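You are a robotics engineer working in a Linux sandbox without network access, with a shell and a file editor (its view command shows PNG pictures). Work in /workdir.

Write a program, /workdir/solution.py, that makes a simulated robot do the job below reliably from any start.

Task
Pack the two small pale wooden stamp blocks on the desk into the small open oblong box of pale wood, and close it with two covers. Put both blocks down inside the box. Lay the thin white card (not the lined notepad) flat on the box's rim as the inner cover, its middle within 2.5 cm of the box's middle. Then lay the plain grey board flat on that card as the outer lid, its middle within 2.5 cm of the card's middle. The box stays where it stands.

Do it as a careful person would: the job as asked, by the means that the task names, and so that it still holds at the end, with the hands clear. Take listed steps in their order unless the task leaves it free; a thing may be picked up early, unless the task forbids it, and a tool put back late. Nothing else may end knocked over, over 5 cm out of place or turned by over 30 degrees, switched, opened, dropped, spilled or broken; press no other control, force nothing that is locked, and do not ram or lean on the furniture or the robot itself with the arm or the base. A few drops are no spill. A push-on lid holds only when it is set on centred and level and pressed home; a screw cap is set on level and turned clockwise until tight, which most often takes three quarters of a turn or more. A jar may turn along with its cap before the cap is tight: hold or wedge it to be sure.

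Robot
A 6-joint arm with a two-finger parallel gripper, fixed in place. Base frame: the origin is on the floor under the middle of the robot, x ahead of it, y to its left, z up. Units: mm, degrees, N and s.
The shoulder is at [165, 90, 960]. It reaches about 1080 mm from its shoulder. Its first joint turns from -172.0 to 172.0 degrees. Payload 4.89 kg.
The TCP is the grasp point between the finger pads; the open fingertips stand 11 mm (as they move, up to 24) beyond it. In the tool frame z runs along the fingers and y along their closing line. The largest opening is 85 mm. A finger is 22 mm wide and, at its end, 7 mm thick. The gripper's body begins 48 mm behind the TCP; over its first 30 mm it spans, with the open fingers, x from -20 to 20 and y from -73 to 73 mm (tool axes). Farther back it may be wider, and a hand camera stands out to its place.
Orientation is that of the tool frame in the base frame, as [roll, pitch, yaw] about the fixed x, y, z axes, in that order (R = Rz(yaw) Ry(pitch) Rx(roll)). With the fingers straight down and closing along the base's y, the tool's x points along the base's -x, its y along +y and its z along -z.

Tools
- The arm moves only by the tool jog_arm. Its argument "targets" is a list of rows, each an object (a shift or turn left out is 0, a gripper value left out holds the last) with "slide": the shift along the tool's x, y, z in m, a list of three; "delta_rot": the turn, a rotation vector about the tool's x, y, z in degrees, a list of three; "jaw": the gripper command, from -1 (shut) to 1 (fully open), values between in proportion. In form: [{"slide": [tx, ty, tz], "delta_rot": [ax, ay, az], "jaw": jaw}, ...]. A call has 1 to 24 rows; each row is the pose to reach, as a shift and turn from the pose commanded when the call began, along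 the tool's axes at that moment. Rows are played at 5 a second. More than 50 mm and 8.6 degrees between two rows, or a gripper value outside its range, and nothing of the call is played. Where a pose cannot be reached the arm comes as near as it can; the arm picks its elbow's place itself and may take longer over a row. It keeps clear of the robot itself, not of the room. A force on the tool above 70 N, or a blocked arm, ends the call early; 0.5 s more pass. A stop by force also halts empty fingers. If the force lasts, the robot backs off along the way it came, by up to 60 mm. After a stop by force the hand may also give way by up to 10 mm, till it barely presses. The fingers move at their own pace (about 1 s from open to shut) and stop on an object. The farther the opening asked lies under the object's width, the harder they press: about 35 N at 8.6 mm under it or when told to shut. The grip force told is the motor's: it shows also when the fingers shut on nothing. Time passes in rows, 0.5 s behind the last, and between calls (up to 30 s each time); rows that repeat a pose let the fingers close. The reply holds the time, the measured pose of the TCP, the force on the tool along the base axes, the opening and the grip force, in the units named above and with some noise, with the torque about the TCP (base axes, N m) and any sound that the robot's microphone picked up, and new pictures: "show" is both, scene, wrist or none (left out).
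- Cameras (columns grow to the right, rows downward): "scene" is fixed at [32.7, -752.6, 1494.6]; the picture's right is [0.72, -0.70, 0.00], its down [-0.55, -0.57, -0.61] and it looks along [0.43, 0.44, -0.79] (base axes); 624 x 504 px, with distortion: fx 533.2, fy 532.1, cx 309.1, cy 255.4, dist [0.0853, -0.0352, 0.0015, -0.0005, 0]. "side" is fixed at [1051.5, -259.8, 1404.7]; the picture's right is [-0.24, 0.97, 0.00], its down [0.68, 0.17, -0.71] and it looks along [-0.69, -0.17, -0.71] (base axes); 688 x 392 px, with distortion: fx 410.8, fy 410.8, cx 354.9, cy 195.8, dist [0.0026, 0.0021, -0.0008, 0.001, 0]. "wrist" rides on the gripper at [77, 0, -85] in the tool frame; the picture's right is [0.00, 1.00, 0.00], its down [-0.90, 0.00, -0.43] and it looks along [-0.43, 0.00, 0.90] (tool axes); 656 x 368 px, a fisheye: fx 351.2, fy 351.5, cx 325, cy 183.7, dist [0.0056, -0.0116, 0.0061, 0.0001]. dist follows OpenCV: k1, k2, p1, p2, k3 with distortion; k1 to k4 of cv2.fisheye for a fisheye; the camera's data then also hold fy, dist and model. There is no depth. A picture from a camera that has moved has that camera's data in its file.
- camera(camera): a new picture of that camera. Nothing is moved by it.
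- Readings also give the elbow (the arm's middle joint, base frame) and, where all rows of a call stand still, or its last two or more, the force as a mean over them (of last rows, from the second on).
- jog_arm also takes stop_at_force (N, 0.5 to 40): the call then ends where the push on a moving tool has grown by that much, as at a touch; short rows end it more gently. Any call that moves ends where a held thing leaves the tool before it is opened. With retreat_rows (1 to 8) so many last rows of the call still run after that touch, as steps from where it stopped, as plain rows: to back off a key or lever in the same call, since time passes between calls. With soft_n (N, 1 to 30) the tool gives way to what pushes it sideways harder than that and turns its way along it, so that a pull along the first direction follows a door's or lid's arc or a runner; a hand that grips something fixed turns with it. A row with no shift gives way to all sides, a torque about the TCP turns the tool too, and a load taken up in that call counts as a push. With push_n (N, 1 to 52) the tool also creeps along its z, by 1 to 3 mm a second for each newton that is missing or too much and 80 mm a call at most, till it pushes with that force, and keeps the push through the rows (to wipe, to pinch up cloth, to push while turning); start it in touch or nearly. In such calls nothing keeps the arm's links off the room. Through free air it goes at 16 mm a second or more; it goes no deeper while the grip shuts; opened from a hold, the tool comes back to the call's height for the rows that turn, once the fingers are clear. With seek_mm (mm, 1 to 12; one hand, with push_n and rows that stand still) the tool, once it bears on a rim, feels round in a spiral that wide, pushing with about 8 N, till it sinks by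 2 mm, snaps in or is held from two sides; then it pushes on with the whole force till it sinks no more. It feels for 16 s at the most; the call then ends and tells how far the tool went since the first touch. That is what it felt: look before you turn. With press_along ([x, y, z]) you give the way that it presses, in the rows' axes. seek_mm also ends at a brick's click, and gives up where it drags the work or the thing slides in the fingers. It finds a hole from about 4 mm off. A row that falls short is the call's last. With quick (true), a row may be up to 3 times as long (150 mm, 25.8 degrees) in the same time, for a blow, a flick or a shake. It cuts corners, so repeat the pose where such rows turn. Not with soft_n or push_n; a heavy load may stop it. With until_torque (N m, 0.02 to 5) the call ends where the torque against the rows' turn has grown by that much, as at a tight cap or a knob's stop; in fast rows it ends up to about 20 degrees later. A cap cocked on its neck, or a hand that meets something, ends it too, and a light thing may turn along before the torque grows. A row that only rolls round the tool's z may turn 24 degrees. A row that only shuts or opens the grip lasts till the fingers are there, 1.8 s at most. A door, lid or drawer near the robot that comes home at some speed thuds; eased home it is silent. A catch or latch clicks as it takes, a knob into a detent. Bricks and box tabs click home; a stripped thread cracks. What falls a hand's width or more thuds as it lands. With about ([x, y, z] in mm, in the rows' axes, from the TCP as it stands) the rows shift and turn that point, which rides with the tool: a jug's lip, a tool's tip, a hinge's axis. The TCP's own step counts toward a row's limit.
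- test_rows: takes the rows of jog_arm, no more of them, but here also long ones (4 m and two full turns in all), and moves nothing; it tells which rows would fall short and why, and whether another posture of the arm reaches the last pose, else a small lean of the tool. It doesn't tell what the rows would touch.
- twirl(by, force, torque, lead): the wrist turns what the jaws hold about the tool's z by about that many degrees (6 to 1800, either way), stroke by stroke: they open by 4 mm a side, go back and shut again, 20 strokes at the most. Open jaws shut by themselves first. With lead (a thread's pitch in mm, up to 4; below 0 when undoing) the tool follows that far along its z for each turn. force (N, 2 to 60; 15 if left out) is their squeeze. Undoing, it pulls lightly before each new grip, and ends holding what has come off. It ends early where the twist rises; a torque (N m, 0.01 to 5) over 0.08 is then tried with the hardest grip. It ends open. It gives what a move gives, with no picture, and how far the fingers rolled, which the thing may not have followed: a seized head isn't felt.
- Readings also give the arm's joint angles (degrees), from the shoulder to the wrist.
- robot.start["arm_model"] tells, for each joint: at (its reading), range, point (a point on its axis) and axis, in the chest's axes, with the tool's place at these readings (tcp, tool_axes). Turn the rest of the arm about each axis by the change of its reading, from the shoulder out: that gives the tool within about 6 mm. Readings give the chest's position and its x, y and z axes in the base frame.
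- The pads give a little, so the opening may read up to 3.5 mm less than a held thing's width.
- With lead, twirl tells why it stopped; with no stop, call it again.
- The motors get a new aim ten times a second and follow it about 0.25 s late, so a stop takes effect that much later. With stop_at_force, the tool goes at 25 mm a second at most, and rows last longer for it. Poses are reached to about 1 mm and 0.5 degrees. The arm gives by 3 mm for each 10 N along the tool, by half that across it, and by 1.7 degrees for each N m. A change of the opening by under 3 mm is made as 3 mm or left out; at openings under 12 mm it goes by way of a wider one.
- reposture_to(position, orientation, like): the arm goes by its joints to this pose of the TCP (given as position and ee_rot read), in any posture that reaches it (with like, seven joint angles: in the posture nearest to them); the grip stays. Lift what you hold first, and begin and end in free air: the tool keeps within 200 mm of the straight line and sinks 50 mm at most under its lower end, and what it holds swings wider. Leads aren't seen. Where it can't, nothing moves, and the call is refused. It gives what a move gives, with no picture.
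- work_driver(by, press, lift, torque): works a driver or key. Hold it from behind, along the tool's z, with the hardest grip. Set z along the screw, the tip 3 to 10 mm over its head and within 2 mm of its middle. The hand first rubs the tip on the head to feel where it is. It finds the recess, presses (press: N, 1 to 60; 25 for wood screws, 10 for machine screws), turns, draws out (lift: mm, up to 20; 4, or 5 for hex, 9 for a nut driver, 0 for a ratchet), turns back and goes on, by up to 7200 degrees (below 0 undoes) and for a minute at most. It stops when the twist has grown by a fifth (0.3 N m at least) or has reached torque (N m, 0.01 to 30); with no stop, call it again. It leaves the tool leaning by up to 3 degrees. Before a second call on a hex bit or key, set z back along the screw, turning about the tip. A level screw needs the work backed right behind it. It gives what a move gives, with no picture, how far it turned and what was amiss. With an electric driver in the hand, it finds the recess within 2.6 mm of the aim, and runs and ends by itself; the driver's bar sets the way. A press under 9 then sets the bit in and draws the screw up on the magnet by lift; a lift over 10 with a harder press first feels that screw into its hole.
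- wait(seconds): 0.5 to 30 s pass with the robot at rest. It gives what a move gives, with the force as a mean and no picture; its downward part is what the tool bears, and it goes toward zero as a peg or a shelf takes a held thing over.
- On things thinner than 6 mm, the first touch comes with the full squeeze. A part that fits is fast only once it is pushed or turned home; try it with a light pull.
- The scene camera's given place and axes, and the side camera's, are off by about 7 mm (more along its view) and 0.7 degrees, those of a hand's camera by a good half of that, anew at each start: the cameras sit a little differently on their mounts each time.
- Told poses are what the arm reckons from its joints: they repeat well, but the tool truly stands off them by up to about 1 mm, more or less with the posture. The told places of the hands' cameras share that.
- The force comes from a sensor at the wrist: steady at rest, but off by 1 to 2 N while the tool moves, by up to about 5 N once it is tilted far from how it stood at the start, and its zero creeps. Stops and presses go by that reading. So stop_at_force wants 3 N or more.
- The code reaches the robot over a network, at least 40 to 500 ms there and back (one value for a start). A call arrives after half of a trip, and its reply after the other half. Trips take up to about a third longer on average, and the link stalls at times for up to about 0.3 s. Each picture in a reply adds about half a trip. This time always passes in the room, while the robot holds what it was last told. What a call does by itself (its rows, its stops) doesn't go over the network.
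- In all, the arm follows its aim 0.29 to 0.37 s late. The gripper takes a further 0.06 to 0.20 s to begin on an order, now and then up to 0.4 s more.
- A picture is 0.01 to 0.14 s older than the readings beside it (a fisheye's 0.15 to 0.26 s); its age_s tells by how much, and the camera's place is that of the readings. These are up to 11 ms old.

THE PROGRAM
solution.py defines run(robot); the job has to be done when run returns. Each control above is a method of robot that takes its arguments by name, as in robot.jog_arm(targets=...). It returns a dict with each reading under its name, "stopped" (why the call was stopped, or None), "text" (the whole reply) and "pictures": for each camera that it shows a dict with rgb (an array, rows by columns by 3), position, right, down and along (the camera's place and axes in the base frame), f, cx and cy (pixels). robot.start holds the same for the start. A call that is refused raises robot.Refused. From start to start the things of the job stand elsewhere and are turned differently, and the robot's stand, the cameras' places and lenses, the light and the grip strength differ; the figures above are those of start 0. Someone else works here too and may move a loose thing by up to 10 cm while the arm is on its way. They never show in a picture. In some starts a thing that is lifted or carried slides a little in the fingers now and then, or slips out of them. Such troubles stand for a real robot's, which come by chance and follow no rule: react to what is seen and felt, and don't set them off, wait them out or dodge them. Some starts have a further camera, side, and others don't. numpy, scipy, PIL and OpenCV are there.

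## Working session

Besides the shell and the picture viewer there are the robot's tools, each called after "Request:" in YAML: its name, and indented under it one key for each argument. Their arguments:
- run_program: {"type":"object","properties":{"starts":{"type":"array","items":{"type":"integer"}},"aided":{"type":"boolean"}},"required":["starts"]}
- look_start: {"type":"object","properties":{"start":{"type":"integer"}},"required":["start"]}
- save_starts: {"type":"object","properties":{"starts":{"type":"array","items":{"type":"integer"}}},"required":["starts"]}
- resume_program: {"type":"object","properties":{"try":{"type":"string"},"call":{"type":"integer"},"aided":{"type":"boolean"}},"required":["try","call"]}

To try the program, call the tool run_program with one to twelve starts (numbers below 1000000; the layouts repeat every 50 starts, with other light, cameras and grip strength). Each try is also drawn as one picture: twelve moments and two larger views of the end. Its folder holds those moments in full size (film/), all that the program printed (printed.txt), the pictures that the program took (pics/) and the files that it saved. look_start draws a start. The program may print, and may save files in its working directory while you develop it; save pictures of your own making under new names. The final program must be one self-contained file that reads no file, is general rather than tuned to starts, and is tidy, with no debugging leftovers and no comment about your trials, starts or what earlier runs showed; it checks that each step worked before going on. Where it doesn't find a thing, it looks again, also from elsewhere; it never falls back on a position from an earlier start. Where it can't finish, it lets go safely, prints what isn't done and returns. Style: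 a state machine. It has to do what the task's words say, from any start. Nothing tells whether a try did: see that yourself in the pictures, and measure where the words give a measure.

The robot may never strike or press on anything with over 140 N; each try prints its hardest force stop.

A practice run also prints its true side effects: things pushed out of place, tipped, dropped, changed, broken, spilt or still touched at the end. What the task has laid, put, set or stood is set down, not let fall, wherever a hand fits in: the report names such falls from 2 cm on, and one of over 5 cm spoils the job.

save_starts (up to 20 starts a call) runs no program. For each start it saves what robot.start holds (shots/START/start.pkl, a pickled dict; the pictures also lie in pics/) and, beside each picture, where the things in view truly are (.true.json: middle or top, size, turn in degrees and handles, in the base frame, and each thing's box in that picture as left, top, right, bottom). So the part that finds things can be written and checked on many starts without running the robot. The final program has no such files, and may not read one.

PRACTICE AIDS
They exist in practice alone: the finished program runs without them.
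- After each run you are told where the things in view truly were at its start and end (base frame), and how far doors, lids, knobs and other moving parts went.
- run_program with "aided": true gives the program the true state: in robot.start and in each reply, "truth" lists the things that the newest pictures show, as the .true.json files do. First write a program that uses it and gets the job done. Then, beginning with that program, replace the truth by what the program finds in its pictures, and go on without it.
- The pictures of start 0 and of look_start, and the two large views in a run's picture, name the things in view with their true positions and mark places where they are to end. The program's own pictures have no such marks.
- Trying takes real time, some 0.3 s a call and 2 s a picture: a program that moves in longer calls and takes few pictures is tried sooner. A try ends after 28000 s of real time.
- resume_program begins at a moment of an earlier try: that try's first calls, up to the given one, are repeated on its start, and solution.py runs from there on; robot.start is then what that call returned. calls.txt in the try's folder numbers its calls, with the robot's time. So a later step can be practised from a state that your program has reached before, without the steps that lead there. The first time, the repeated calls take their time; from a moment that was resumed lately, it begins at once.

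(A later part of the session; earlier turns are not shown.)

View /workdir/runs/035_start225/film.png

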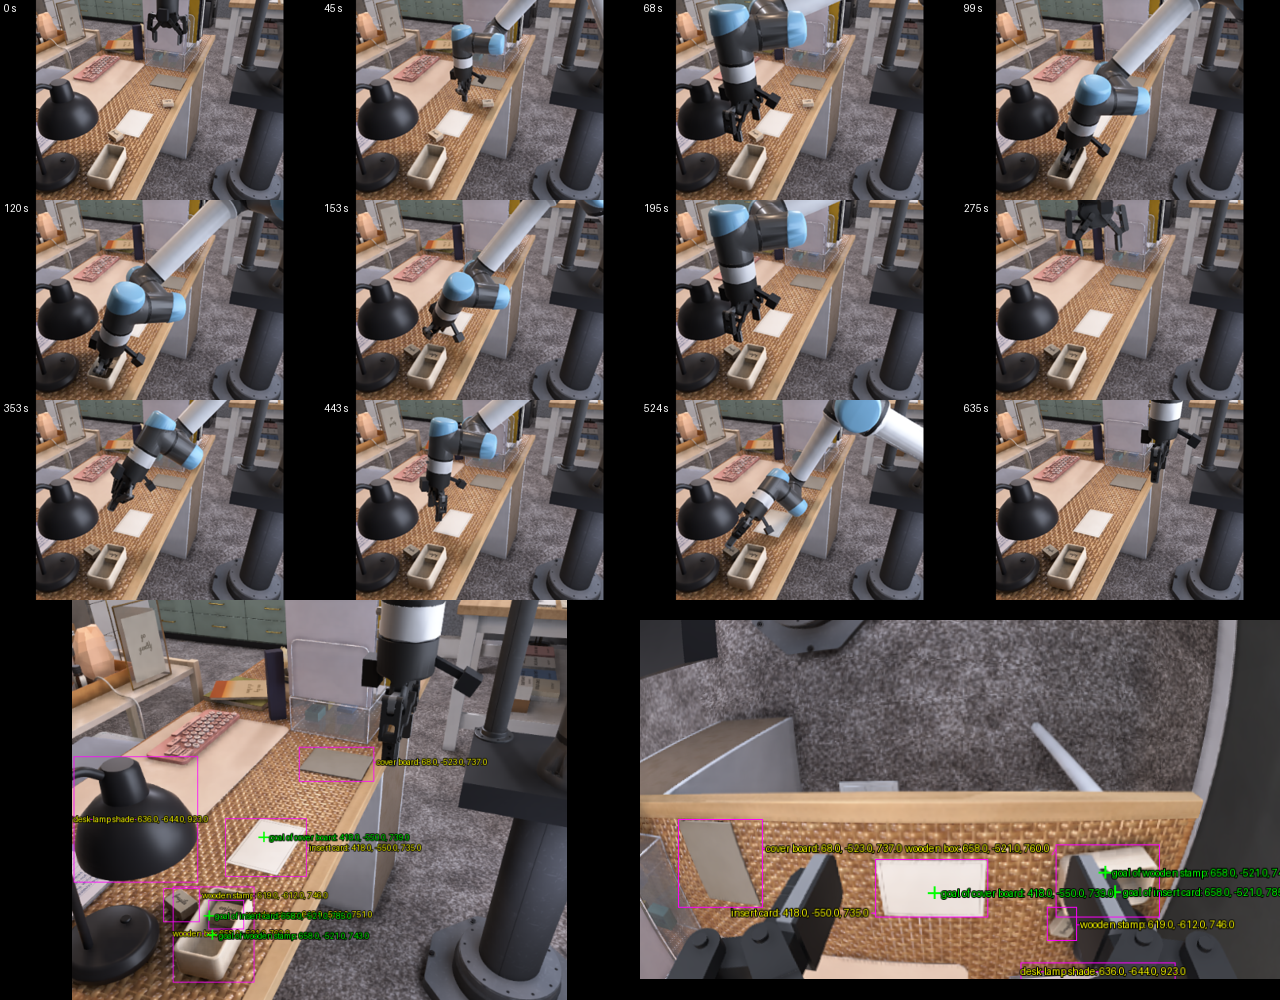

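```bash
cd /workdir && cat src/f_arm.py src/e_plan.py
```

```text
# ---------------------------------------------------------------- moving

ROWS = 23       # poses in one call; the last one is repeated to let the arm settle


class Arm:
    """Moves the TCP through poses that are given in the base frame."""

    def __init__(self, robot):
        self.robot = robot
        self.read(robot.start)

    def read(self, reply):
        self.pose = Pose(np.array(reply["position"], float),
                         Rotation.from_euler("xyz", reply["ee_rot"], degrees=True).as_matrix())
        self.opening = float(np.clip(reply["grip_width"], 0.0, JAW_OPEN))
        self.flipped = reply["joint angles"][5] < 0
        return reply["stopped"]

    def play(self, poses, opening=None, **options):
        """Go through the poses and tell why the arm stopped early, if it did."""
        jaw = {} if opening is None else {"jaw": float(2 * opening / JAW_OPEN - 1)}
        for first in range(0, len(poses), ROWS):
            part = poses[first:first + ROWS]
            ways = [self.pose.way_to(pose) for pose in part + part[-1:]]
            rows = [{"slide": (shift / 1000).tolist(), "delta_rot": spin.tolist(), **jaw} for shift, spin in ways]
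            stopped = self.read(self.robot.jog_arm(targets=rows, **options))
            if stopped:
                return stopped
            shift, spin = self.pose.way_to(part[-1])
            if np.linalg.norm(shift) > 10 or np.linalg.norm(spin) > 4:
                raise Trouble("the arm fell short of a pose")
        return None

    def follow(self, poses, opening=None, **options):
        stopped = self.play(poses, opening, **options)
        if stopped:
            raise Trouble(f"the arm was stopped: {stopped}")

    def move(self, goal, step=20.0, opening=None):
        self.follow(self.pose.line_to(goal, step), opening)

    def feel(self, goal, step, force=4.0, via=()):
        """Go on until the hand touches something; tell how far short of the goal it is."""
        self.play(self.pose.through([*via, goal], step), stop_at_force=force)
        return float(np.linalg.norm(goal.place - self.pose.place))

    def slide(self, shift, force):
        """Go level while pressing down."""
        way = [self.pose] * 3 + self.pose.line_to(self.pose.shifted(shift), 6.0)
        for first in range(0, len(way), ROWS):
            level = [pose.shifted((self.pose.place[2] - pose.place[2]) * UP) for pose in way[first:first + ROWS]]
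            self.follow(level, push_n=force, press_along=(-UP @ self.pose.axes).tolist())

    def grip(self, opening):
        self.play([self.pose], opening)

    def holds(self, width):
        """Shut the jaws, and tell whether they stop on something that wide."""
        self.grip(0.0)
        return max(width - 4.0, 0.4 * width) <= self.opening + 0.01 <= width + 2.5

    def reposture(self, goal, flipped):
        joints = np.insert(posture(goal, flipped)[0], 2, 0.0)
        orientation = Rotation.from_matrix(goal.axes).as_euler("xyz", degrees=True).tolist()
        self.read(self.robot.reposture_to(position=goal.place.tolist(), orientation=orientation, like=joints.tolist()))
        if self.flipped != flipped:
            raise Trouble("the wrist did not turn over")

    def view(self, load=None):
        picture = self.robot.camera(camera="wrist")["pictures"]["wrist"]
        return View(picture, hand_outlines(self.pose, self.opening) + ([] if load is None else [self.pose.world(load)]))


# ---------------------------------------------------------------- planning

MARGIN = 3.0            # the least gap that a plan may leave to anything
LEANS = (0, 8, -8, 14, -14, 20, -20, 25, -25, 30, -30, 35, 39, 43, 46, 49, 52)
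APPROACH = 65.0         # how far before its work the hand lines up
HOVER = 8.0             # how high over a stamp the fingertips reach in, to draw it out
CARRY_DEPTH = 110.0     # how far behind the desk's edge a stamp is carried
RELEASE = 5.0           # by how much the jaws open to let a stamp go
SLOT = STAMP.width + RELEASE + 2 * FINGER_THICK + 8.0    # the length of box needed to set a stamp down
RUNG = 5.0              # the height of one step of a way down
DODGES = sorted(product((0, 2, -2), (0, 4, -4), (0, 4, -4), (0, 3, -3)), key=np.linalg.norm)
STRAIGHT = DODGES[:1]
SHOVES = ((8, 0, 0), (12, 0, 0), (8, 0, 12), (8, 0, 24), (8, 9, 24), (8, 18, 24), (8, 9, 30), (8, 18, 30), (12, 9, 24))
TAKE_OPENING = 30.0
OVERHANG, BITE = 26.0, 15.0     # how far a cover is slid over the edge, and how much of it is gripped
SWINGS = (0, 7, -7, 14, -14)    # of the level hand from square to the cover's edge
LONGEST_SLIDE = 150.0           # a cover is looked at again after that far


@dataclass(frozen=True)
class Hold:
    """A thing as it lay when the hand took it, the hand's pose then, and the width between the pads."""
    thing: Thing
    pose: Pose
    width: float

    def load(self):
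        return self.pose.local(self.thing.lattice(5))

    def pose_for(self, goal):
        """The hand's pose that puts the thing in the place of goal."""
        middle = self.thing.point()
        return self.pose.turned(middle, UP, goal.yaw - self.thing.yaw).shifted(goal.point() - middle)

    def tumbled(self):
        """The hold on a tipped stamp after a quarter turn that brings its rubber nearer to the desk."""
        old = self.thing
        new = replace(old, shape=STAMP_ON_SIDE if old.shape is STAMP_ON_BACK else STAMP,
                      yaw=old.yaw + (90 if old.shape is STAMP_ON_END else 0))
        pose = self.pose.turned(old.point(height=old.shape.height / 2), heading(old.yaw), -90)
        return Hold(new, pose.shifted((new.top - old.top) / 2 * UP), self.width)


def fingertips_at(point, axes, opening):
    """The pose that brings the middle of the fingertips' lowest edge to a point."""
    pads = np.vstack([finger_spheres(opening, side)[0][:, :3] for side in (-1, 1)]) @ axes.T
    return Pose(point - pads[pads[:, 2] < pads[:, 2].min() + 0.1].mean(0), axes)


@dataclass(frozen=True)
class Pinch:
    """A way to take a stamp from above."""
    quarter: int            # over which of its four sides the camera stands
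    lean: float
    shift: float = 0.0      # of the fingers from its middle toward that side, as a share of the way
    skew: float = 0.0       # by how much the closing jaws turn the stamp
    play: float = 16.0      # by how much the jaws stand wider than needed
    tumble: bool = False    # whether the hand swings over with the stamp, to right it

    def sizes(self, stamp):
        """The stamp's extent toward the camera and between the jaws."""
        return (stamp.shape.length, stamp.shape.width)[::-1 if self.quarter % 2 else 1]

    def opening(self, stamp):
        skew = np.radians(abs(self.skew))
        return (self.sizes(stamp)[1] + 2 * FINGER_HALF * np.sin(skew)) / np.cos(skew) + self.play

    def hold(self, stamp):
        (length, width), aim = self.sizes(stamp), stamp.yaw + 90 * self.quarter
        axes = hand_down(aim + self.skew, self.lean)
        if self.tumble:
            tips = stamp.point(height=stamp.shape.height / 2) - 1.5 * axes[:, 2]
        else:
            height = 8.0 + FINGER_HALF * abs(axes[2, 0])
            beyond = (STAMP.height - height) * np.tan(np.radians(self.lean))
            tips = stamp.point(height=height) + (self.shift * length / 2 - beyond) * heading(aim)
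        return Hold(moved(stamp, [0, 0, self.skew]), Pose(tips - fingertip(width) * axes[:, 2], axes), width)

    def has_room(self, stamp, obstacles):
        pose = self.hold(stamp).pose
        return Room(obstacles, self.opening(stamp)).allows(MARGIN, pose, pose.back(APPROACH))

    def carried(self, hold):
        return hold.tumbled() if self.tumble else hold


PINCHES = [Pinch(quarter, lean, shift, skew, play) for quarter, lean, shift, (skew, play)
           in product(range(4), LEANS, (0.0, 0.6, 0.85), ((0, 16), (0, 9), (13, 8), (-13, 8), (27, 8), (-27, 8)))
           if (shift < 0.8 or lean > 30) and (abs(skew) < 20 or quarter % 2 == 0)]
TUMBLES = [Pinch(quarter, lean, tumble=True) for quarter, lean in ((3, 45), (1, -45), (3, 36), (1, -54))]


def roll_cost(pose):
    """Small for poses in which the wrist is not turned far."""
    found = posture(pose, False)
    return abs(found[0][5]) / 20 if found else np.inf


def looking_opening(flipped):
    """Open fingers hide least, but a level hand gets about better with them half shut."""
    return TAKE_OPENING if flipped else JAW_OPEN


def viewpoints(scene, thing, distance, flipped):
    """Poses from which the hand camera has a thing in sight, the best first."""
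    room = Room([scene.desk], looking_opening(flipped), flipped=flipped)
    target = thing.point(height=thing.shape.height)
    if flipped:
        hands = [hand_level(scene.desk.yaw + aim, pitch) for aim, pitch in product((-90, -70, -50), (35, 50, 65, 80))]
    else:
        hands = [hand_down(scene.desk.yaw + aim, lean) for aim, lean in product(range(0, 360, 45), (0, 12, 24, 36))]
    ranked = []
    for axes, angle, farther in product(hands, (13.0, 24.0), (0.0, 70.0)):
        sight = axes @ turn([0, -1, 0], angle) @ UP
        pose = Pose(target - (distance + farther) * sight - axes @ CAMERA, axes)
        if room.clearance(pose) > 15:
            corners = thing.lattice(3, grow=10.0) + 5 * UP
            rays = corners + np.linspace(0.1, 1, 12)[:, None, None] * (pose.world(CAMERA) - corners)
            hidden = (scene.desk.distance(rays).min(0) < 0).mean()
            slant = np.degrees(np.arccos(-sight[2]))
            ranked.append((slant + 150 * hidden + farther / 3 + (0 if flipped else roll_cost(pose)), pose))
    return [pose for _, pose in sorted(ranked, key=lambda entry: entry[0])]


def free_spots(scene, near, but=()):
    """Places on the open desk, well away from everything, the nearest first."""
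    desk = scene.desk
    spots = np.array([desk.point(x, depth) for x, depth in grid(np.arange(280, 620, 20), np.arange(70, 230, 20))])
    room = np.min([thing.distance(spots) for thing in scene.things(*but)] + [desk.distance(spots + 150 * UP) - 40], 0)
    cost = np.linalg.norm(spots[:, :2] - near, axis=1) + 10 * np.maximum(75 - room, 0)
    return spots[np.argsort(cost)[:40]]


def lamp_end(scene):
    """1 or -1: the end of the box that is nearer to the lamp."""
    return np.copysign(1.0, (scene.desk.shade - scene.box.xy) @ heading(scene.box.yaw)[:2])


def free_stretch(scene):
    """The stretch along the box that is left for the second stamp: (first stamp's end, wall's end)."""
    box, stamp = scene.box, scene.packed[0]
    along = box.local(stamp.point())[0]
    side = np.copysign(1.0, along + 15.0 * lamp_end(scene))
    return along - side * stamp.reach(heading(box.yaw)), -side * (BOX.length / 2 - BOX_WALL)


def slots(scene):
    """Sets of spots in the box at which to let a stamp go, each with the dodges that it allows; the easiest first.

    The first stamp goes as far toward the lamp as it can, which leaves the hand the freer end.
    """
    if scene.packed:
        face, wall = free_stretch(scene)
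        places = [(face + wall) / 2 - np.sign(wall) * np.array([0, 3])]
    else:
        places = lamp_end(scene) * np.array([[6], [-3], [-7]])
    sets = [(places[0], (0, 3, 6), STRAIGHT)] + [(alongs, (0, 3, 6, 10, 14), DODGES) for alongs in places]
    return [([scene.box.point(along, 0, BOX_FLOOR + height) for along, height in product(alongs, heights)], dodges)
            for alongs, heights, dodges in sets]


def plan_descent(room, pose, pivot, dodges):
    """The steps of a free way down to a pose, or None; it is planned from below.

    Beside the lamp each step may dodge by a shift across the jaws and a roll about them and,
    once the fingers are above a stamp's height, by a shift along the jaws and a tilt.
    """
    way, pivot, jaws = [pose], pose.local(pivot), pose.axes[:, 1]
    across = np.cross(UP, jaws)
    while room.clearance(way[-1]) > MARGIN:
        height = RUNG * (len(way) - 1)
        if height >= APPROACH:
            return way[::-1]
        step = way[-1].shifted(RUNG * UP)
        middle = step.world(pivot)
        steps = [step.turned(middle, jaws, roll).turned(middle, across, tilt).shifted(aside * across + along * jaws)
                 for aside, roll, along, tilt in dodges if height >= 15 or along == tilt == 0]
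        way.append(max(steps, key=lambda option: min(room.clearance(option), 3 * MARGIN)))
    return None


def plan_set_down(scene, hold, spots, dodges):
    """(goal, way down) for the held stamp at the first of the spots that the hand gets to, or None.

    A stamp that is still tipped goes where it can be righted.
    """
    box = scene.box
    others = [scene.desk, Pit(box), *(thing for thing in scene.things(box) if thing.gap_to(hold.thing) > 0)]
    for spot in spots:
        inside = box.distance(spot) < 0
        room = Room(others, hold.width + RELEASE, hold.load() if inside else None)
        goals = [hold.thing.at(spot, box.yaw + yaw) for yaw in ((90, -90) if inside else (90, -90, 0, 180))]
        for goal in sorted(goals[:2], key=lambda place: roll_cost(hold.pose_for(place))) + goals[2:]:
            way = plan_descent(room, hold.pose_for(goal), goal.point(height=goal.shape.height / 2), dodges)
            if way and (goal.shape is STAMP or sum(pinch.has_room(goal, others) for pinch in TUMBLES) > 1):
                return goal, way
    return None


def plan_stamp(scene, stamp, start, failed):
    """(pinch, goal, way down) for a stamp, or None where no pinch gets at it.

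    It goes into the box if one pinch serves at both ends, else to a free spot; a tipped stamp is
    righted first.  A pinch whose fingers come down where those of two failed holds did is the last choice.
    """
    aside = [spot for spot in free_spots(scene, stamp.xy, [stamp]) if stamp.distance(spot) > 5], STRAIGHT
    inside, choices = slots(scene), []
    for pinch in PINCHES if stamp.shape is STAMP else PINCHES + TUMBLES:
        hold = pinch.hold(stamp)
        failures = sum(old.thing.gap_to(stamp) < 10 and old.width == hold.width for old in failed) // 2
        cost = abs(pinch.lean) + roll_cost(hold.pose) + 45 * pinch.shift + 3 * abs(pinch.skew) - pinch.play
        choices.append((failures, not pinch.tumble, cost, pinch, aside))
        if stamp.shape is STAMP and hold.width == STAMP.width and not pinch.skew:
            choices += [(failures, False, cost + 100 * rank, pinch, slot) for rank, slot in enumerate(inside)]
    for *_, pinch, destination in sorted(choices, key=lambda choice: choice[:3]):
        if pinch.has_room(stamp, [scene.desk, *scene.things(stamp)]):
            hold, room = pinch.hold(stamp), Room([scene.desk, *scene.things()], pinch.opening(stamp))
            set_down = plan_set_down(scene, pinch.carried(hold), *destination)
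            if set_down and room.route(start, hold.pose.back(APPROACH), scene.desk.inward, 40.0):
                return pinch, *set_down
    return None


def sliding_gap(scene, thing, spot):
    """How much room a thing has on the desk once it is slid to a spot."""
    rim = thing.at(spot).lattice(9)
    gaps = [other.distance(rim).min() for other in scene.things(thing)]
    return min(scene.desk.distance(rim + 30 * UP).min() - 10, *gaps)


def slides_freely(scene, thing, way):
    """Whether a way over the desk keeps a thing off all others, or no nearer to them than it is."""
    least = min(sliding_gap(scene, thing, thing.point()) - 1.5, 8.0)
    return all(sliding_gap(scene, thing, spot) > least for one, two in zip(way, way[1:])
               for spot in np.linspace(one, two, int(np.linalg.norm(two - one) / 12) + 2))


def plan_drag(scene, stamp, start):
    """(pose, shift) for the shut fingertips to draw a stamp toward the open desk.

    Rolled about its fingers, the hand lies low enough to reach under the lamp's shade.
    """
    desk, place, room = scene.desk, stamp.point(), Room([scene.desk, *scene.things(stamp)], 0.0)
    hands = product((0, 30, -30, 45, -45, 60, -60), (0, 25, 40, 52, 58, 64, 70, -65, -72), range(0, 360, 15))
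    poses = [fingertips_at(stamp.point(height=stamp.shape.height), hand_down(aim, lean) @ turn(UP, roll), 0.0)
             for roll, lean, aim in hands]
    poses = [pose for pose in poses if room.clearance(pose, pose.shifted(HOVER * UP)) > 2 * MARGIN]
    open_desk = free_spots(scene, stamp.xy, [stamp])[0]
    shifts = [length * heading(aim) for length, aim in product((90, 60, 35), range(0, 360, 15))]
    for shift in sorted(shifts, key=lambda way: np.linalg.norm(place + way - open_desk)):
        if desk.depth(place + shift) > STAMP.length and slides_freely(scene, stamp, [place, place + shift]):
            for pose in poses:
                over, entry = pose.shifted(HOVER * UP), pose.shifted(HOVER * UP + shift)
                if (room.allows(MARGIN, pose, pose.shifted(shift)) and room.allows(MARGIN, over, entry)
                        and Room([desk, *scene.things()], 0.0).route(start, entry, desk.inward, 40.0)):
                    return pose, shift
    raise Trouble("the hand cannot get at a stamp")


def plan_lift(scene, hold):
    """The corners of the way up with a stamp; from near the desk's edge it leads inward where there is room."""
    desk, room = scene.desk, Room([scene.desk, *scene.things()], hold.width, hold.load())
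    free, lifted = hold.pose.back(15.0), hold.pose.back(APPROACH)
    short = CARRY_DEPTH - desk.depth(lifted.place)
    ends = (lifted.shifted(way * desk.inward) for way in np.arange(short, 0.0, -20.0))
    return [free, next((end for end in ends if room.allows(6.0, free, end)), lifted)]


def plan_shove(scene):
    """(way down, last pose) for the shut fingers to push the packed stamp to the box's end.

    A shove is the fingertips' height and the hand's tilt at its start and at its end: under
    the lamp the hand tips back as it pushes, and the tips have to go that much farther.
    """
    box, stamp = scene.box, scene.packed[0]
    face, wall = free_stretch(scene)
    side, room = -np.sign(wall), Room([scene.desk, Pit(box), *scene.loose], 0.0)
    extent = STAMP.width if abs(wrap(stamp.yaw - box.yaw, 180)) > 45 else STAMP.length
    last = BOX.length / 2 - BOX_WALL - 3.5 - extent - FINGER_THICK
    for (height, *tilts), lean, aim, gap in product(SHOVES, LEANS, (90, -90), (7.0, 4.5, 1.0)):
        axes = hand_down(box.yaw + aim, lean)
        centred = (FINGER_HALF * np.sign(lean) * axes[0:2, 0] @ heading(box.yaw + aim)[:2]
                   - 20 * np.tan(np.radians(lean))) * heading(box.yaw + aim)
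        spots = [box.point(along + side * tilt / 6, 0, BOX_FLOOR + height + tilt / 8) + centred
                 for along, tilt in zip((face - side * (FINGER_THICK + gap), side * last), tilts)]
        start, end = (fingertips_at(spot, axes, 0.0).turned(spot, heading(box.yaw + 90), -side * tilt)
                      for spot, tilt in zip(spots, tilts))
        way = room.allows(MARGIN, end, start) and plan_descent(room, start, spots[0], DODGES if tilts[1] else STRAIGHT)
        if way:
            return way, end
    raise Trouble("the fingers cannot get into the box")


def edge_hold(desk, cover, swing):
    """A level hold on a cover from the robot's side, swung by some angle from square to its edge."""
    askew = wrap(cover.yaw - desk.yaw, 90)
    aim = desk.yaw - 90 + (askew if abs(askew) < 15 else 0) + swing
    way, thickness = heading(aim), cover.shape.height
    place = cover.point(height=thickness / 2) - (cover.radius(way) - BITE + fingertip(thickness)) * way
    return Hold(cover, Pose(place, hand_level(aim)), thickness)


def plan_take(scene, cover, others, spare=0.0, swings=SWINGS):
    """A hold by which a level hand gets round the cover's overhang and can lift it; or None."""
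    room = Room([scene.desk, *others], TAKE_OPENING, flipped=True)
    above = np.vstack([cover.lattice(9) + height * UP for height in (0, 25, 50)])
    if all(other.distance(above).min() > 2.0 + spare for other in others if other.top > cover.top + 5):
        for swing in swings:
            hold = edge_hold(scene.desk, cover, swing)
            if room.clearance(hold.pose, hold.pose.back(BITE + 20), hold.pose.shifted(90 * UP)) > 3.5 + spare:
                return hold
    return None


def plan_press(scene, cover, shift):
    """A hold by which two fingertips, well inside the cover's outline, slide it by shift; or None."""
    desk, half = scene.desk, np.array([cover.shape.length, cover.shape.width]) / 2
    for lean, opening, aside, aim in product(LEANS, (60.0, 30.0), (0.0, 25.0), (90, 0, 180, 270)):
        press = cover.point(height=cover.shape.height) + aside * heading(desk.yaw)
        pose = fingertips_at(press, hand_down(desk.yaw + aim, lean), opening)
        tips = pose.world(grid([-FINGER_HALF, FINGER_HALF], [-opening / 2 - 7, opening / 2 + 7], [fingertip(opening)]))
        if (np.abs(cover.local(tips)[:, :2]) < half - 15).all() and desk.depth(tips + shift).min() > 5:
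            way = [pose.shifted(height * UP + part * shift) for height, part in grid((10, APPROACH), np.arange(6) / 5)]
            if Room([desk, *scene.things(cover)], opening).clearance(*way) > 8.0:
                return Hold(cover, pose, opening)
    return None


def plan_slide(scene, cover):
    """(hold, shift) for the next straight stretch on a cover's way to a place where it can be taken."""
    desk, others = scene.desk, scene.things(cover)

    def station_cost(spot):
        """Squarer holds and smaller overhangs cost less; a spot that will not do costs infinitely much."""
        for swing in SWINGS if sliding_gap(scene, cover, spot) > 12 else ():
            if all(plan_take(scene, cover.at(spot + error * heading(desk.yaw)), others, 3.0, [swing])
                   for error in (-12, 12)):
                return 12 * abs(swing) - 3 * desk.depth(spot)
        return np.inf

    def length(way):
        return np.linalg.norm(np.diff(way, axis=0), axis=1).sum() + 30 * len(way)

    depths = np.arange(cover.radius(desk.inward) - OVERHANG, 24.0, -6.5)
    stations = [desk.point(x, depth) for x, depth in product((cover.x, *range(285, 800, 15)), depths)]
    corners = [[]] + [[desk.point(x, depth)] for x, depth in grid(np.arange(200, 700, 40), np.arange(90, 260, 30))]
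    ways = [(cost, [cover.point(), *corner, station]) for station in stations
            if (cost := station_cost(station)) < np.inf for corner in corners]
    ways = (way for _, way in sorted(ways, key=lambda entry: entry[0] + length(entry[1]))[:900])
    for way in islice((way for way in ways if slides_freely(scene, cover, way)), 30):
        shift = way[1] - way[0]
        shift /= np.ceil(np.linalg.norm(shift) / LONGEST_SLIDE + 1e-6)
        hold = plan_press(scene, cover, shift)
        if hold:
            return hold, shift
    raise Trouble(f"there is no way to slide the {cover.shape.name} to the edge")


def pose_over_box(scene, hold, goal, pitch):
    """(pose, opening) that holds a cover just over its goal, tipped by pitch about its support's far edge; or None.

    At that opening the lower finger is free of the cover once it lies flat.
    """
    support, level = scene.support(goal.shape), hold.pose_for(goal).shifted(1.5 * UP)
    way = level.axes[:, 2]
    far_edge = support.point(height=support.shape.height + 1.5) + support.reach(way) * way
    pose = level.turned(far_edge, np.cross(UP, way), pitch)
    raised = ((far_edge - goal.point()) @ way + goal.radius(way)) * np.sin(np.radians(pitch))
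    opening = min(hold.width + 14 + 2 * raised, JAW_OPEN)
    obstacles = [scene.desk, *scene.things(hold.thing)]
    if (Room(obstacles, hold.width, flipped=True).clearance(pose, pose.shifted(30 * UP)) > MARGIN
            and Room([scene.desk], hold.width, hold.load(), True).clearance(pose) > MARGIN
            and Room(obstacles, opening, flipped=True).clearance(pose, pose.shifted(-40 * way)) > MARGIN):
        return pose, opening
    return None


def plan_lay(scene, hold):
    """(pose, opening, goal) to lay the held cover as square, level and central as the hand can.

    The card lies along the box and the board across it, a little toward the hand:
    that leaves the lower finger room beside what bears them.
    """
    cover, support = hold.thing, scene.support(hold.thing.shape)
    aim = bearing(hold.pose.axes[:, 2])
    spin = wrap(support.yaw + (90 if cover.shape is BOARD else 0) - cover.yaw, 180)
    for askew, pitch, short in sorted(product(span(88, 4), range(0, 28, 3), (5, 9, 13)),
                                      key=lambda choice: abs(choice[0]) + choice[1] + 3 * choice[2]):
        middle = support.point(height=support.shape.height) - short * heading(aim + spin + askew)
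        goal = cover.at(middle, cover.yaw + spin + askew)
        found = pose_over_box(scene, hold, goal, pitch)
        if found:
            return *found, goal
    raise Trouble(f"the hand cannot bring the {cover.shape.name} over the box")


def plan_retake(scene, cover):
    """(hold, pose, opening) to take a cover off the box again."""
    for swing, pitch in product(SWINGS, range(0, 16, 3)):
        hold = edge_hold(scene.desk, cover, swing)
        found = pose_over_box(scene, hold, cover, pitch)
        if found:
            return hold, *found
    raise Trouble(f"the {cover.shape.name} lies off the middle, where the hand cannot take it")
```

```bash
cd /workdir && cat src/a_head.py src/b_hand.py
```

```text
"""Pack two stamps into a wooden box and close it with a card and a board.

The hand camera finds the desk, the tall things on it and the things of the job by
their outlines.  The stamps are pinched from above and set down in the box.  Each
cover is slid over the desk's front edge, taken by its faces with a level hand and
laid on the box.  Lengths are in mm and angles in degrees, in the base frame.
"""
from collections import Counter
from dataclasses import dataclass, replace
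from enum import Enum, auto
from itertools import islice, product

import cv2
import numpy as np
from scipy.optimize import least_squares
from scipy.spatial.transform import Rotation

UP = np.array([0.0, 0.0, 1.0])


class Trouble(Exception):
    """A step did not work out; the job looks again and goes on from what it sees."""


# ---------------------------------------------------------------- geometry

def turn(axis, angle):
    axis = np.asarray(axis, float)
    return Rotation.from_rotvec(axis / np.linalg.norm(axis) * angle, degrees=True).as_matrix()


def spins(angles):
    """The matrices that turn level points (x, y) by each of the angles."""
    cos, sin = np.cos(np.radians(angles)), np.sin(np.radians(angles))
    return np.stack([np.stack([cos, -sin], 1), np.stack([sin, cos], 1)], 1)


def heading(angle):
    return np.array([np.cos(np.radians(angle)), np.sin(np.radians(angle)), 0.0])


def bearing(way):
    return float(np.degrees(np.arctan2(way[1], way[0])))


def wrap(angle, period=360.0):
    return (angle + period / 2) % period - period / 2


def ramp(value, low, high):
    return np.clip((value - low) / (high - low), 0.0, 1.0)


def grid(*axes):
    return np.stack(np.meshgrid(*axes, indexing="ij"), -1).reshape(-1, len(axes))


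def span(reach, step):
    count = int(reach // step)
    return step * np.arange(-count, count + 1.0)


@dataclass(frozen=True, eq=False)
class Pose:
    """A place of the TCP; the columns of axes are the tool's x, y and z."""
    place: np.ndarray
    axes: np.ndarray

    def shifted(self, shift):
        return Pose(self.place + shift, self.axes)

    def back(self, distance):
        return self.shifted(-distance * self.axes[:, 2])

    def turned(self, pivot, axis, angle):
        spin = turn(axis, angle)
        return Pose(pivot + spin @ (self.place - pivot), spin @ self.axes)

    def world(self, points):
        return points @ self.axes.T + self.place

    def local(self, points):
        return (points - self.place) @ self.axes

    def way_to(self, other):
        """The shift and the rotation vector that lead to another pose, in the tool's axes."""
        return self.local(other.place), Rotation.from_matrix(self.axes.T @ other.axes).as_rotvec(degrees=True)

    def line_to(self, other, step, twist=6.0):
        """Evenly spaced poses up to another one, at most step mm and twist degrees apart."""
        shift, spin = self.way_to(other)
        count = int(np.ceil(max(np.linalg.norm(shift) / step, np.linalg.norm(spin) / twist, 1)))
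        return [Pose(self.world(shift * t), self.axes @ Rotation.from_rotvec(spin * t, degrees=True).as_matrix())
                for t in np.linspace(0, 1, count + 1)[1:]]

    def through(self, corners, step, twist=6.0):
        return [pose for one, two in zip([self, *corners], corners) for pose in one.line_to(two, step, twist)]


def hand_down(camera_heading, lean=0.0):
    """Tool axes with the fingers down; a positive lean tips the hand toward its camera."""
    x = heading(camera_heading)
    return turn(np.cross(UP, x), lean) @ np.column_stack([x, np.cross(x, UP), -UP])


def hand_level(finger_heading, pitch=0.0):
    """Tool axes with one finger above the other; a positive pitch points them downward."""
    z = heading(finger_heading)
    return turn(np.cross(UP, z), pitch) @ np.column_stack([np.cross(UP, z), UP, z])


@dataclass(frozen=True)
class Shape:
    name: str
    length: float
    width: float
    height: float
    rubber: tuple = None    # the way that a stamp's rubber faces: along, across, up


STAMP = Shape("stamp", 48.0, 34.0, 23.0, (0, 0, -1))
STAMP_ON_SIDE = Shape("stamp", 48.0, 23.0, 34.0, (0, 1, 0))
STAMP_ON_END = Shape("stamp", 34.0, 23.0, 48.0, (0, 1, 0))
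STAMP_ON_BACK = Shape("stamp", 48.0, 34.0, 23.0, (0, 0, 1))
BOX = Shape("box", 130.0, 70.0, 50.0)
CARD = Shape("card", 148.0, 105.0, 1.0)
BOARD = Shape("board", 160.0, 120.0, 4.0)
BOX_WALL, BOX_FLOOR = 4.5, 5.0
DESK_HEIGHT = 735.0     # nominal; the hand feels for the true one
TRIM_WIDTH, TRIM_THICK = 27.0, 15.0     # the wooden strip along the desk's front
SHADE_RADIUS, SHADE_RIM, LAMP_HEIGHT = 83.0, 151.0, 305.0
FOOT_RADIUS, FOOT_HEIGHT = 70.0, 30.0
SORTER_HEIGHT = 410.0
LAMP_BERTH = 7.0


@dataclass(frozen=True)
class Thing:
    """A block that stands level: its middle, the heading of its length, its underside."""
    shape: Shape
    x: float
    y: float
    yaw: float
    foot: float
    score: float = 1.0

    @property
    def top(self):
        return self.foot + self.shape.height

    @property
    def xy(self):
        return np.array([self.x, self.y])

    def point(self, along=0.0, across=0.0, height=0.0):
        return (np.array([self.x, self.y, self.foot + height])
                + along * heading(self.yaw) + across * heading(self.yaw + 90))

    def local(self, points):
        return (points - self.point()) @ turn(UP, self.yaw)

    def lattice(self, count=2, grow=0.0):
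        """Points spread evenly over the underside and the top."""
        unit = np.linspace(-1, 1, count)
        local = grid(unit * (self.shape.length / 2 + grow), unit * (self.shape.width / 2 + grow),
                     [0.0, self.shape.height])
        return local @ turn(UP, self.yaw).T + self.point()

    def distance(self, points):
        half = np.array([self.shape.length, self.shape.width, self.shape.height]) / 2
        return block_distance(np.abs(self.local(points) - half[2] * UP) - half)

    def reach(self, way):
        """How far it extends from its middle in a level direction."""
        return float(((self.lattice() - self.point()) @ way).max())

    def radius(self, way):
        """How far its outline lies from its middle in a level direction."""
        return 0.5 / np.abs(self.local(self.point() + way)[:2] / [self.shape.length, self.shape.width]).max()

    def at(self, point, yaw=None):
        return replace(self, x=point[0], y=point[1], foot=point[2], yaw=self.yaw if yaw is None else yaw)

    def gap_to(self, other):
        return float(np.linalg.norm(self.xy - other.xy))


@dataclass(frozen=True)
class Pit:
    """The box as an obstacle to a hand that works inside it."""
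    box: Thing

    def mouth(self):
        return self.box.lattice(grow=-BOX_WALL)[1::2]

    def distance(self, points):
        local = self.box.local(points)
        to_wall = (np.array([BOX.length, BOX.width]) / 2 - BOX_WALL - np.abs(local[..., :2])).min(-1)
        return np.maximum(block_distance(np.stack([to_wall, local[..., 2] - BOX.height], -1)),
                          self.box.distance(points))


def block_distance(beyond):
    """Signed distance to a block, from how far points lie beyond its faces."""
    return np.linalg.norm(np.maximum(beyond, 0), axis=-1) + np.minimum(beyond.max(-1), 0)


@dataclass
class Desk:
    """The desk's top and front edge, and the tall things that stand on it."""
    z: float = DESK_HEIGHT
    edge_y: float = None        # where the front edge crosses x = 0
    yaw: float = 0.0            # heading of the front edge
    sorter_x: float = None      # the file sorter's face that looks at the work
    shade: np.ndarray = None    # the axes of the lamp's shade and foot
    foot: np.ndarray = None

    @property
    def known(self):
        return all(part is not None for part in (self.edge_y, self.sorter_x, self.shade, self.foot))

    @property
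    def inward(self):
        return heading(self.yaw - 90)

    def depth(self, points):
        """How far points lie behind the front edge."""
        return (np.asarray(points)[..., :2] - [0.0, self.edge_y]) @ self.inward[:2]

    def point(self, x, depth, height=0.0):
        on_edge = np.array([x, self.edge_y + x * np.tan(np.radians(self.yaw)), self.z + height])
        return on_edge + depth * self.inward

    def area(self, xs, depths, step):
        """Spots (x, y) spread over a part of the top."""
        return np.array([self.point(x, depth)[:2] for x, depth in grid(np.arange(*xs, step), np.arange(*depths, step))])

    def shade_points(self):
        rings = grid(np.radians([0, 25, 50, 75]), np.radians(np.arange(0, 360, 20)))
        rise, around = rings.T
        unit = np.stack([np.cos(rise) * np.cos(around), np.cos(rise) * np.sin(around), np.sin(rise)], 1)
        return np.array([*self.shade, self.z + SHADE_RIM]) + (SHADE_RADIUS + 3) * unit

    def distance(self, points):
        """Signed distance from points to the desk, the file sorter and the lamp."""
        depth, height = self.depth(points), points[..., 2] - self.z

        def post(axis, radius, low, high):
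            out = np.linalg.norm(points[..., :2] - axis, axis=-1) - radius
            return block_distance(np.stack([out, low - height, height - high], -1))

        dome = np.linalg.norm(points - [*self.shade, self.z + SHADE_RIM], axis=-1) - SHADE_RADIUS - LAMP_BERTH
        beside = np.linalg.norm(points[..., :2] - self.shade, axis=-1) - SHADE_RADIUS - LAMP_BERTH
        under = block_distance(np.stack([beside, SHADE_RIM - LAMP_BERTH - height], -1))
        return np.minimum.reduce([
            block_distance(np.stack([-depth, height], -1)),
            block_distance(np.stack([points[..., 0] - self.sorter_x, 40 - depth, height - SORTER_HEIGHT], -1)) - 12,
            np.where(height < SHADE_RIM, under, dome),
            post(self.shade, 32, SHADE_RIM + 20, LAMP_HEIGHT),
            post(self.foot, FOOT_RADIUS, 0, FOOT_HEIGHT + 5),
            post(self.foot, 50, 0, LAMP_HEIGHT)])


# ---------------------------------------------------------------- the arm and its room

JAW_OPEN = 85.0
FINGER_HALF, FINGER_THICK = 11.5, 14.0
CAMERA = np.array([77.0, 0.0, -85.0])
SHOULDER = np.array([60.0, 0.0, 960.0])     # where the first two joints' axes meet
UPPER_ARM, FOREARM, WRIST_ASIDE, WRIST, TOOL = 425.0, 392.0, 134.0, 100.0, 242.0
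JOINT_RANGES = np.array([[-165, 165], [-90, 105], [14, 158], [-55, 260], [-155, 155], [-168, 168]])
MOST_LEEWAY = 2.5       # by which a joint may stand beyond its range


def fingertip(opening):
    """How far the fingertips stand beyond the TCP."""
    return np.sqrt(57.5 ** 2 - (opening / 2 - 5.7) ** 2) - 33.0


def finger_spheres(opening, side):
    """One finger's pad and its linkage as rows of (x, y, z, radius) in the tool frame."""
    face, tip = opening / 2, fingertip(opening)
    pad = [(x, side * (face + out), tip - back, 0.0)
           for back, thick in ((0, 7.0), (6, FINGER_THICK), (16, FINGER_THICK), (26, FINGER_THICK), (36, FINGER_THICK))
           for out in (0.0, thick) for x in (-FINGER_HALF, 0.0, FINGER_HALF)]
    crank = np.arccos((face - 5.7) / 57.5) - np.radians(56.7)
    knuckle = np.array([30.6 + 31.7 * np.cos(crank), -83.5 + 31.7 * np.sin(crank)])
    inner, outer = np.array([face + 10, tip - 45]), np.array([face + 26, tip - 51])
    joints = [inner, (inner + outer) / 2] + [outer + (knuckle - outer) * t for t in (0, 0.33, 0.67, 1)]
    links = [(x, side * y, z, 7.5) for y, z in joints for x in (-8.5, 8.5)]
    return np.array(pad), np.array(links)


def hand_spheres(opening):
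    """Fingers, body, camera and cable block as rows of (x, y, z, radius)."""
    body = [(0, -15, -66, 21), (0, 15, -66, 21), (83, 0, -98, 24), (55, 0, -114, 12)]
    body += [(0, 0, z, 40) for z in (-100, -125, -150)]
    body += [(-48, y, z, 9) for y in (-9, 9) for z in (-86, -99, -112)]
    return np.vstack([*finger_spheres(opening, -1), *finger_spheres(opening, 1), body])


def hand_outlines(pose, opening):
    """Clouds of points whose hulls cover the fingers in the hand camera's picture."""
    star = np.vstack([np.eye(3), -np.eye(3)])
    return [pose.world((part[:, None, :3] + (part[:, None, 3:] + 3.0) * star).reshape(-1, 3))
            for side in (-1, 1) for part in finger_spheres(opening, side)]


def posture(pose, flipped):
    """The six joint angles for a pose and spheres that cover the links, or None out of reach."""
    finger = pose.axes[:, 2]
    wrist = pose.place - TOOL * finger - SHOULDER
    with np.errstate(invalid="ignore", divide="ignore"):
        swing = np.degrees(np.arctan2(wrist[1], wrist[0]) - np.arcsin(WRIST_ASIDE / np.hypot(*wrist[:2])))
        ahead, left = heading(swing), heading(swing + 90)
        bend = np.arccos(finger @ left) * (-1 if flipped else 1)
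        link = np.cross(finger, left) / np.sin(bend)
        end = wrist - WRIST * link - WRIST_ASIDE * left
        elbow = np.arccos((end @ end - UPPER_ARM ** 2 - FOREARM ** 2) / (2 * UPPER_ARM * FOREARM))
        rise = np.arctan2(FOREARM * np.sin(elbow), UPPER_ARM + FOREARM * np.cos(elbow))
        lift = np.arctan2(end @ ahead, end[2]) - rise
        nod = wrap(np.degrees(lift + elbow - np.arctan2(link @ ahead, link[2])) - 14) + 104
        roll = np.arctan2(np.cross(pose.axes[:, 0], link) @ finger, -link @ pose.axes[:, 0])
        joints = np.array([swing, np.degrees(lift), np.degrees(elbow), nod, np.degrees(bend), np.degrees(roll)])
        if not (np.isfinite(joints).all() and (np.abs(np.sin(bend)) > 0.3)):
            return None
    crook = UPPER_ARM * (np.sin(lift) * ahead + np.cos(lift) * UP)
    middles = [crook + (end - crook) * t for t in np.linspace(0, 1, 8)]
    middles += [end + WRIST_ASIDE * left * t for t in (0.5, 1)] + [wrist + finger * z for z in (0, 50)]
    return joints, np.column_stack([np.array(middles) + SHOULDER, [65] + [55] * 7 + [62, 62, 62, 45]])


def tool_axes(joints):
    swing, lift, elbow, nod, bend, roll = joints
    left = heading(swing + 90)
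    link = turn(left, lift + elbow + 90 - nod) @ UP
    finger = turn(link, -bend) @ left
    x = turn(finger, roll) @ -link
    return np.column_stack([x, np.cross(finger, x), finger])


class Room:
    """What the arm has to keep clear of, with its jaws at some opening and a load in them."""

    def __init__(self, obstacles, opening, load=None, flipped=False):
        self.obstacles, self.flipped = list(obstacles), flipped
        self.most_bend = np.interp(opening, [32, 60], [155, 143])    # open fingers meet the forearm sooner
        self.spheres = hand_spheres(opening)
        if load is not None:
            self.spheres = np.vstack([self.spheres, np.column_stack([load, np.zeros(len(load))])])

    def strain(self, joints, links):
        """By about how many degrees a posture leaves each joint's range, and brings the hand too near the robot."""
        beyond = np.maximum(JOINT_RANGES[:, 0] - joints, joints - JOINT_RANGES[:, 1])
        beyond[2] /= 5      # a stretched elbow turns far for a small step
        too_near = [-joints[4] - self.most_bend, (SHOULDER[0] + 275 - links[-2, 0]) / 5]
        return np.append(beyond, too_near) if self.flipped else beyond

    def clearance(self, *poses, leeway=0.0):
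        """The least gap to any obstacle over the poses; minus infinity where the arm cannot go."""
        least = np.inf
        for pose in poses:
            joints, links = posture(pose, self.flipped) or (None, None)
            if joints is None or (self.strain(joints, links) > leeway).any():
                return -np.inf
            middles = np.vstack([pose.world(self.spheres[:, :3]), links[:, :3]])
            radii = np.concatenate([self.spheres[:, 3], links[:, 3]])
            least = min(least, *((obstacle.distance(middles) - radii).min() for obstacle in self.obstacles))
        return least

    def allows(self, margin, start, goal):
        """Whether the straight way between two poses leaves that margin."""
        return self.clearance(start) > margin and all(self.clearance(pose) > margin for pose in start.line_to(goal, 15))

    def swing(self, start, goal, step):
        """A straight way on which the wrist's joints turn evenly, and so stay in their ranges."""
        ends = [posture(pose, self.flipped)[0] for pose in (start, goal)]
        turns = [Rotation.from_matrix(tool_axes(ends[0] + (ends[1] - ends[0]) * t)) for t in np.linspace(0, 1, 13)]
        widest = max((one.inv() * two).magnitude() for one, two in zip(turns, turns[1:]))
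        count = int(np.ceil(max(np.linalg.norm(goal.place - start.place) / step, np.degrees(widest) * 12 / 7.5, 1)))
        return [Pose(start.place + (goal.place - start.place) * t, tool_axes(ends[0] + (ends[1] - ends[0]) * t))
                for t in np.linspace(0, 1, count + 1)[1:]]

    def route(self, start, goal, inward, step):
        """Poses of a free way: straight if that can be, else higher up, off the desk or along it.

        The way may be as tight and as strained as its ends are, which the arm never reaches exactly.
        """
        first_gap, last_gap = (self.clearance(end, leeway=MOST_LEEWAY) for end in (start, goal))
        if first_gap == -np.inf or last_gap < 0:
            return None
        margin = min(first_gap - 1.0, last_gap - 1.0, 10.0)
        leeway = np.max([self.strain(*posture(end, self.flipped)) + 0.7 for end in (start, goal)], 0).clip(0.0)
        detours = product((0, 60, 140, 240), (0, 35, 70, 110, 160, 260), (0, 110, -70))
        detours = sorted(detours, key=lambda parts: (parts[2] < 0, np.abs(parts).sum()))
        for (rise, pull, along), ends in product(detours, ((1, 0), (0, 1), (1, 1))):
            detour = rise * UP - pull * inward + along * heading(0)
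            first, last = start.shifted(detour * ends[0]), goal.shifted(detour * ends[1])
            if self.clearance(first, last, leeway=leeway) <= margin:
                continue
            way = start.line_to(first, step) + self.swing(first, last, step) + last.line_to(goal, step)
            if self.clearance(*start.through(way, 15), leeway=leeway) > margin:
                return way
        return None
```

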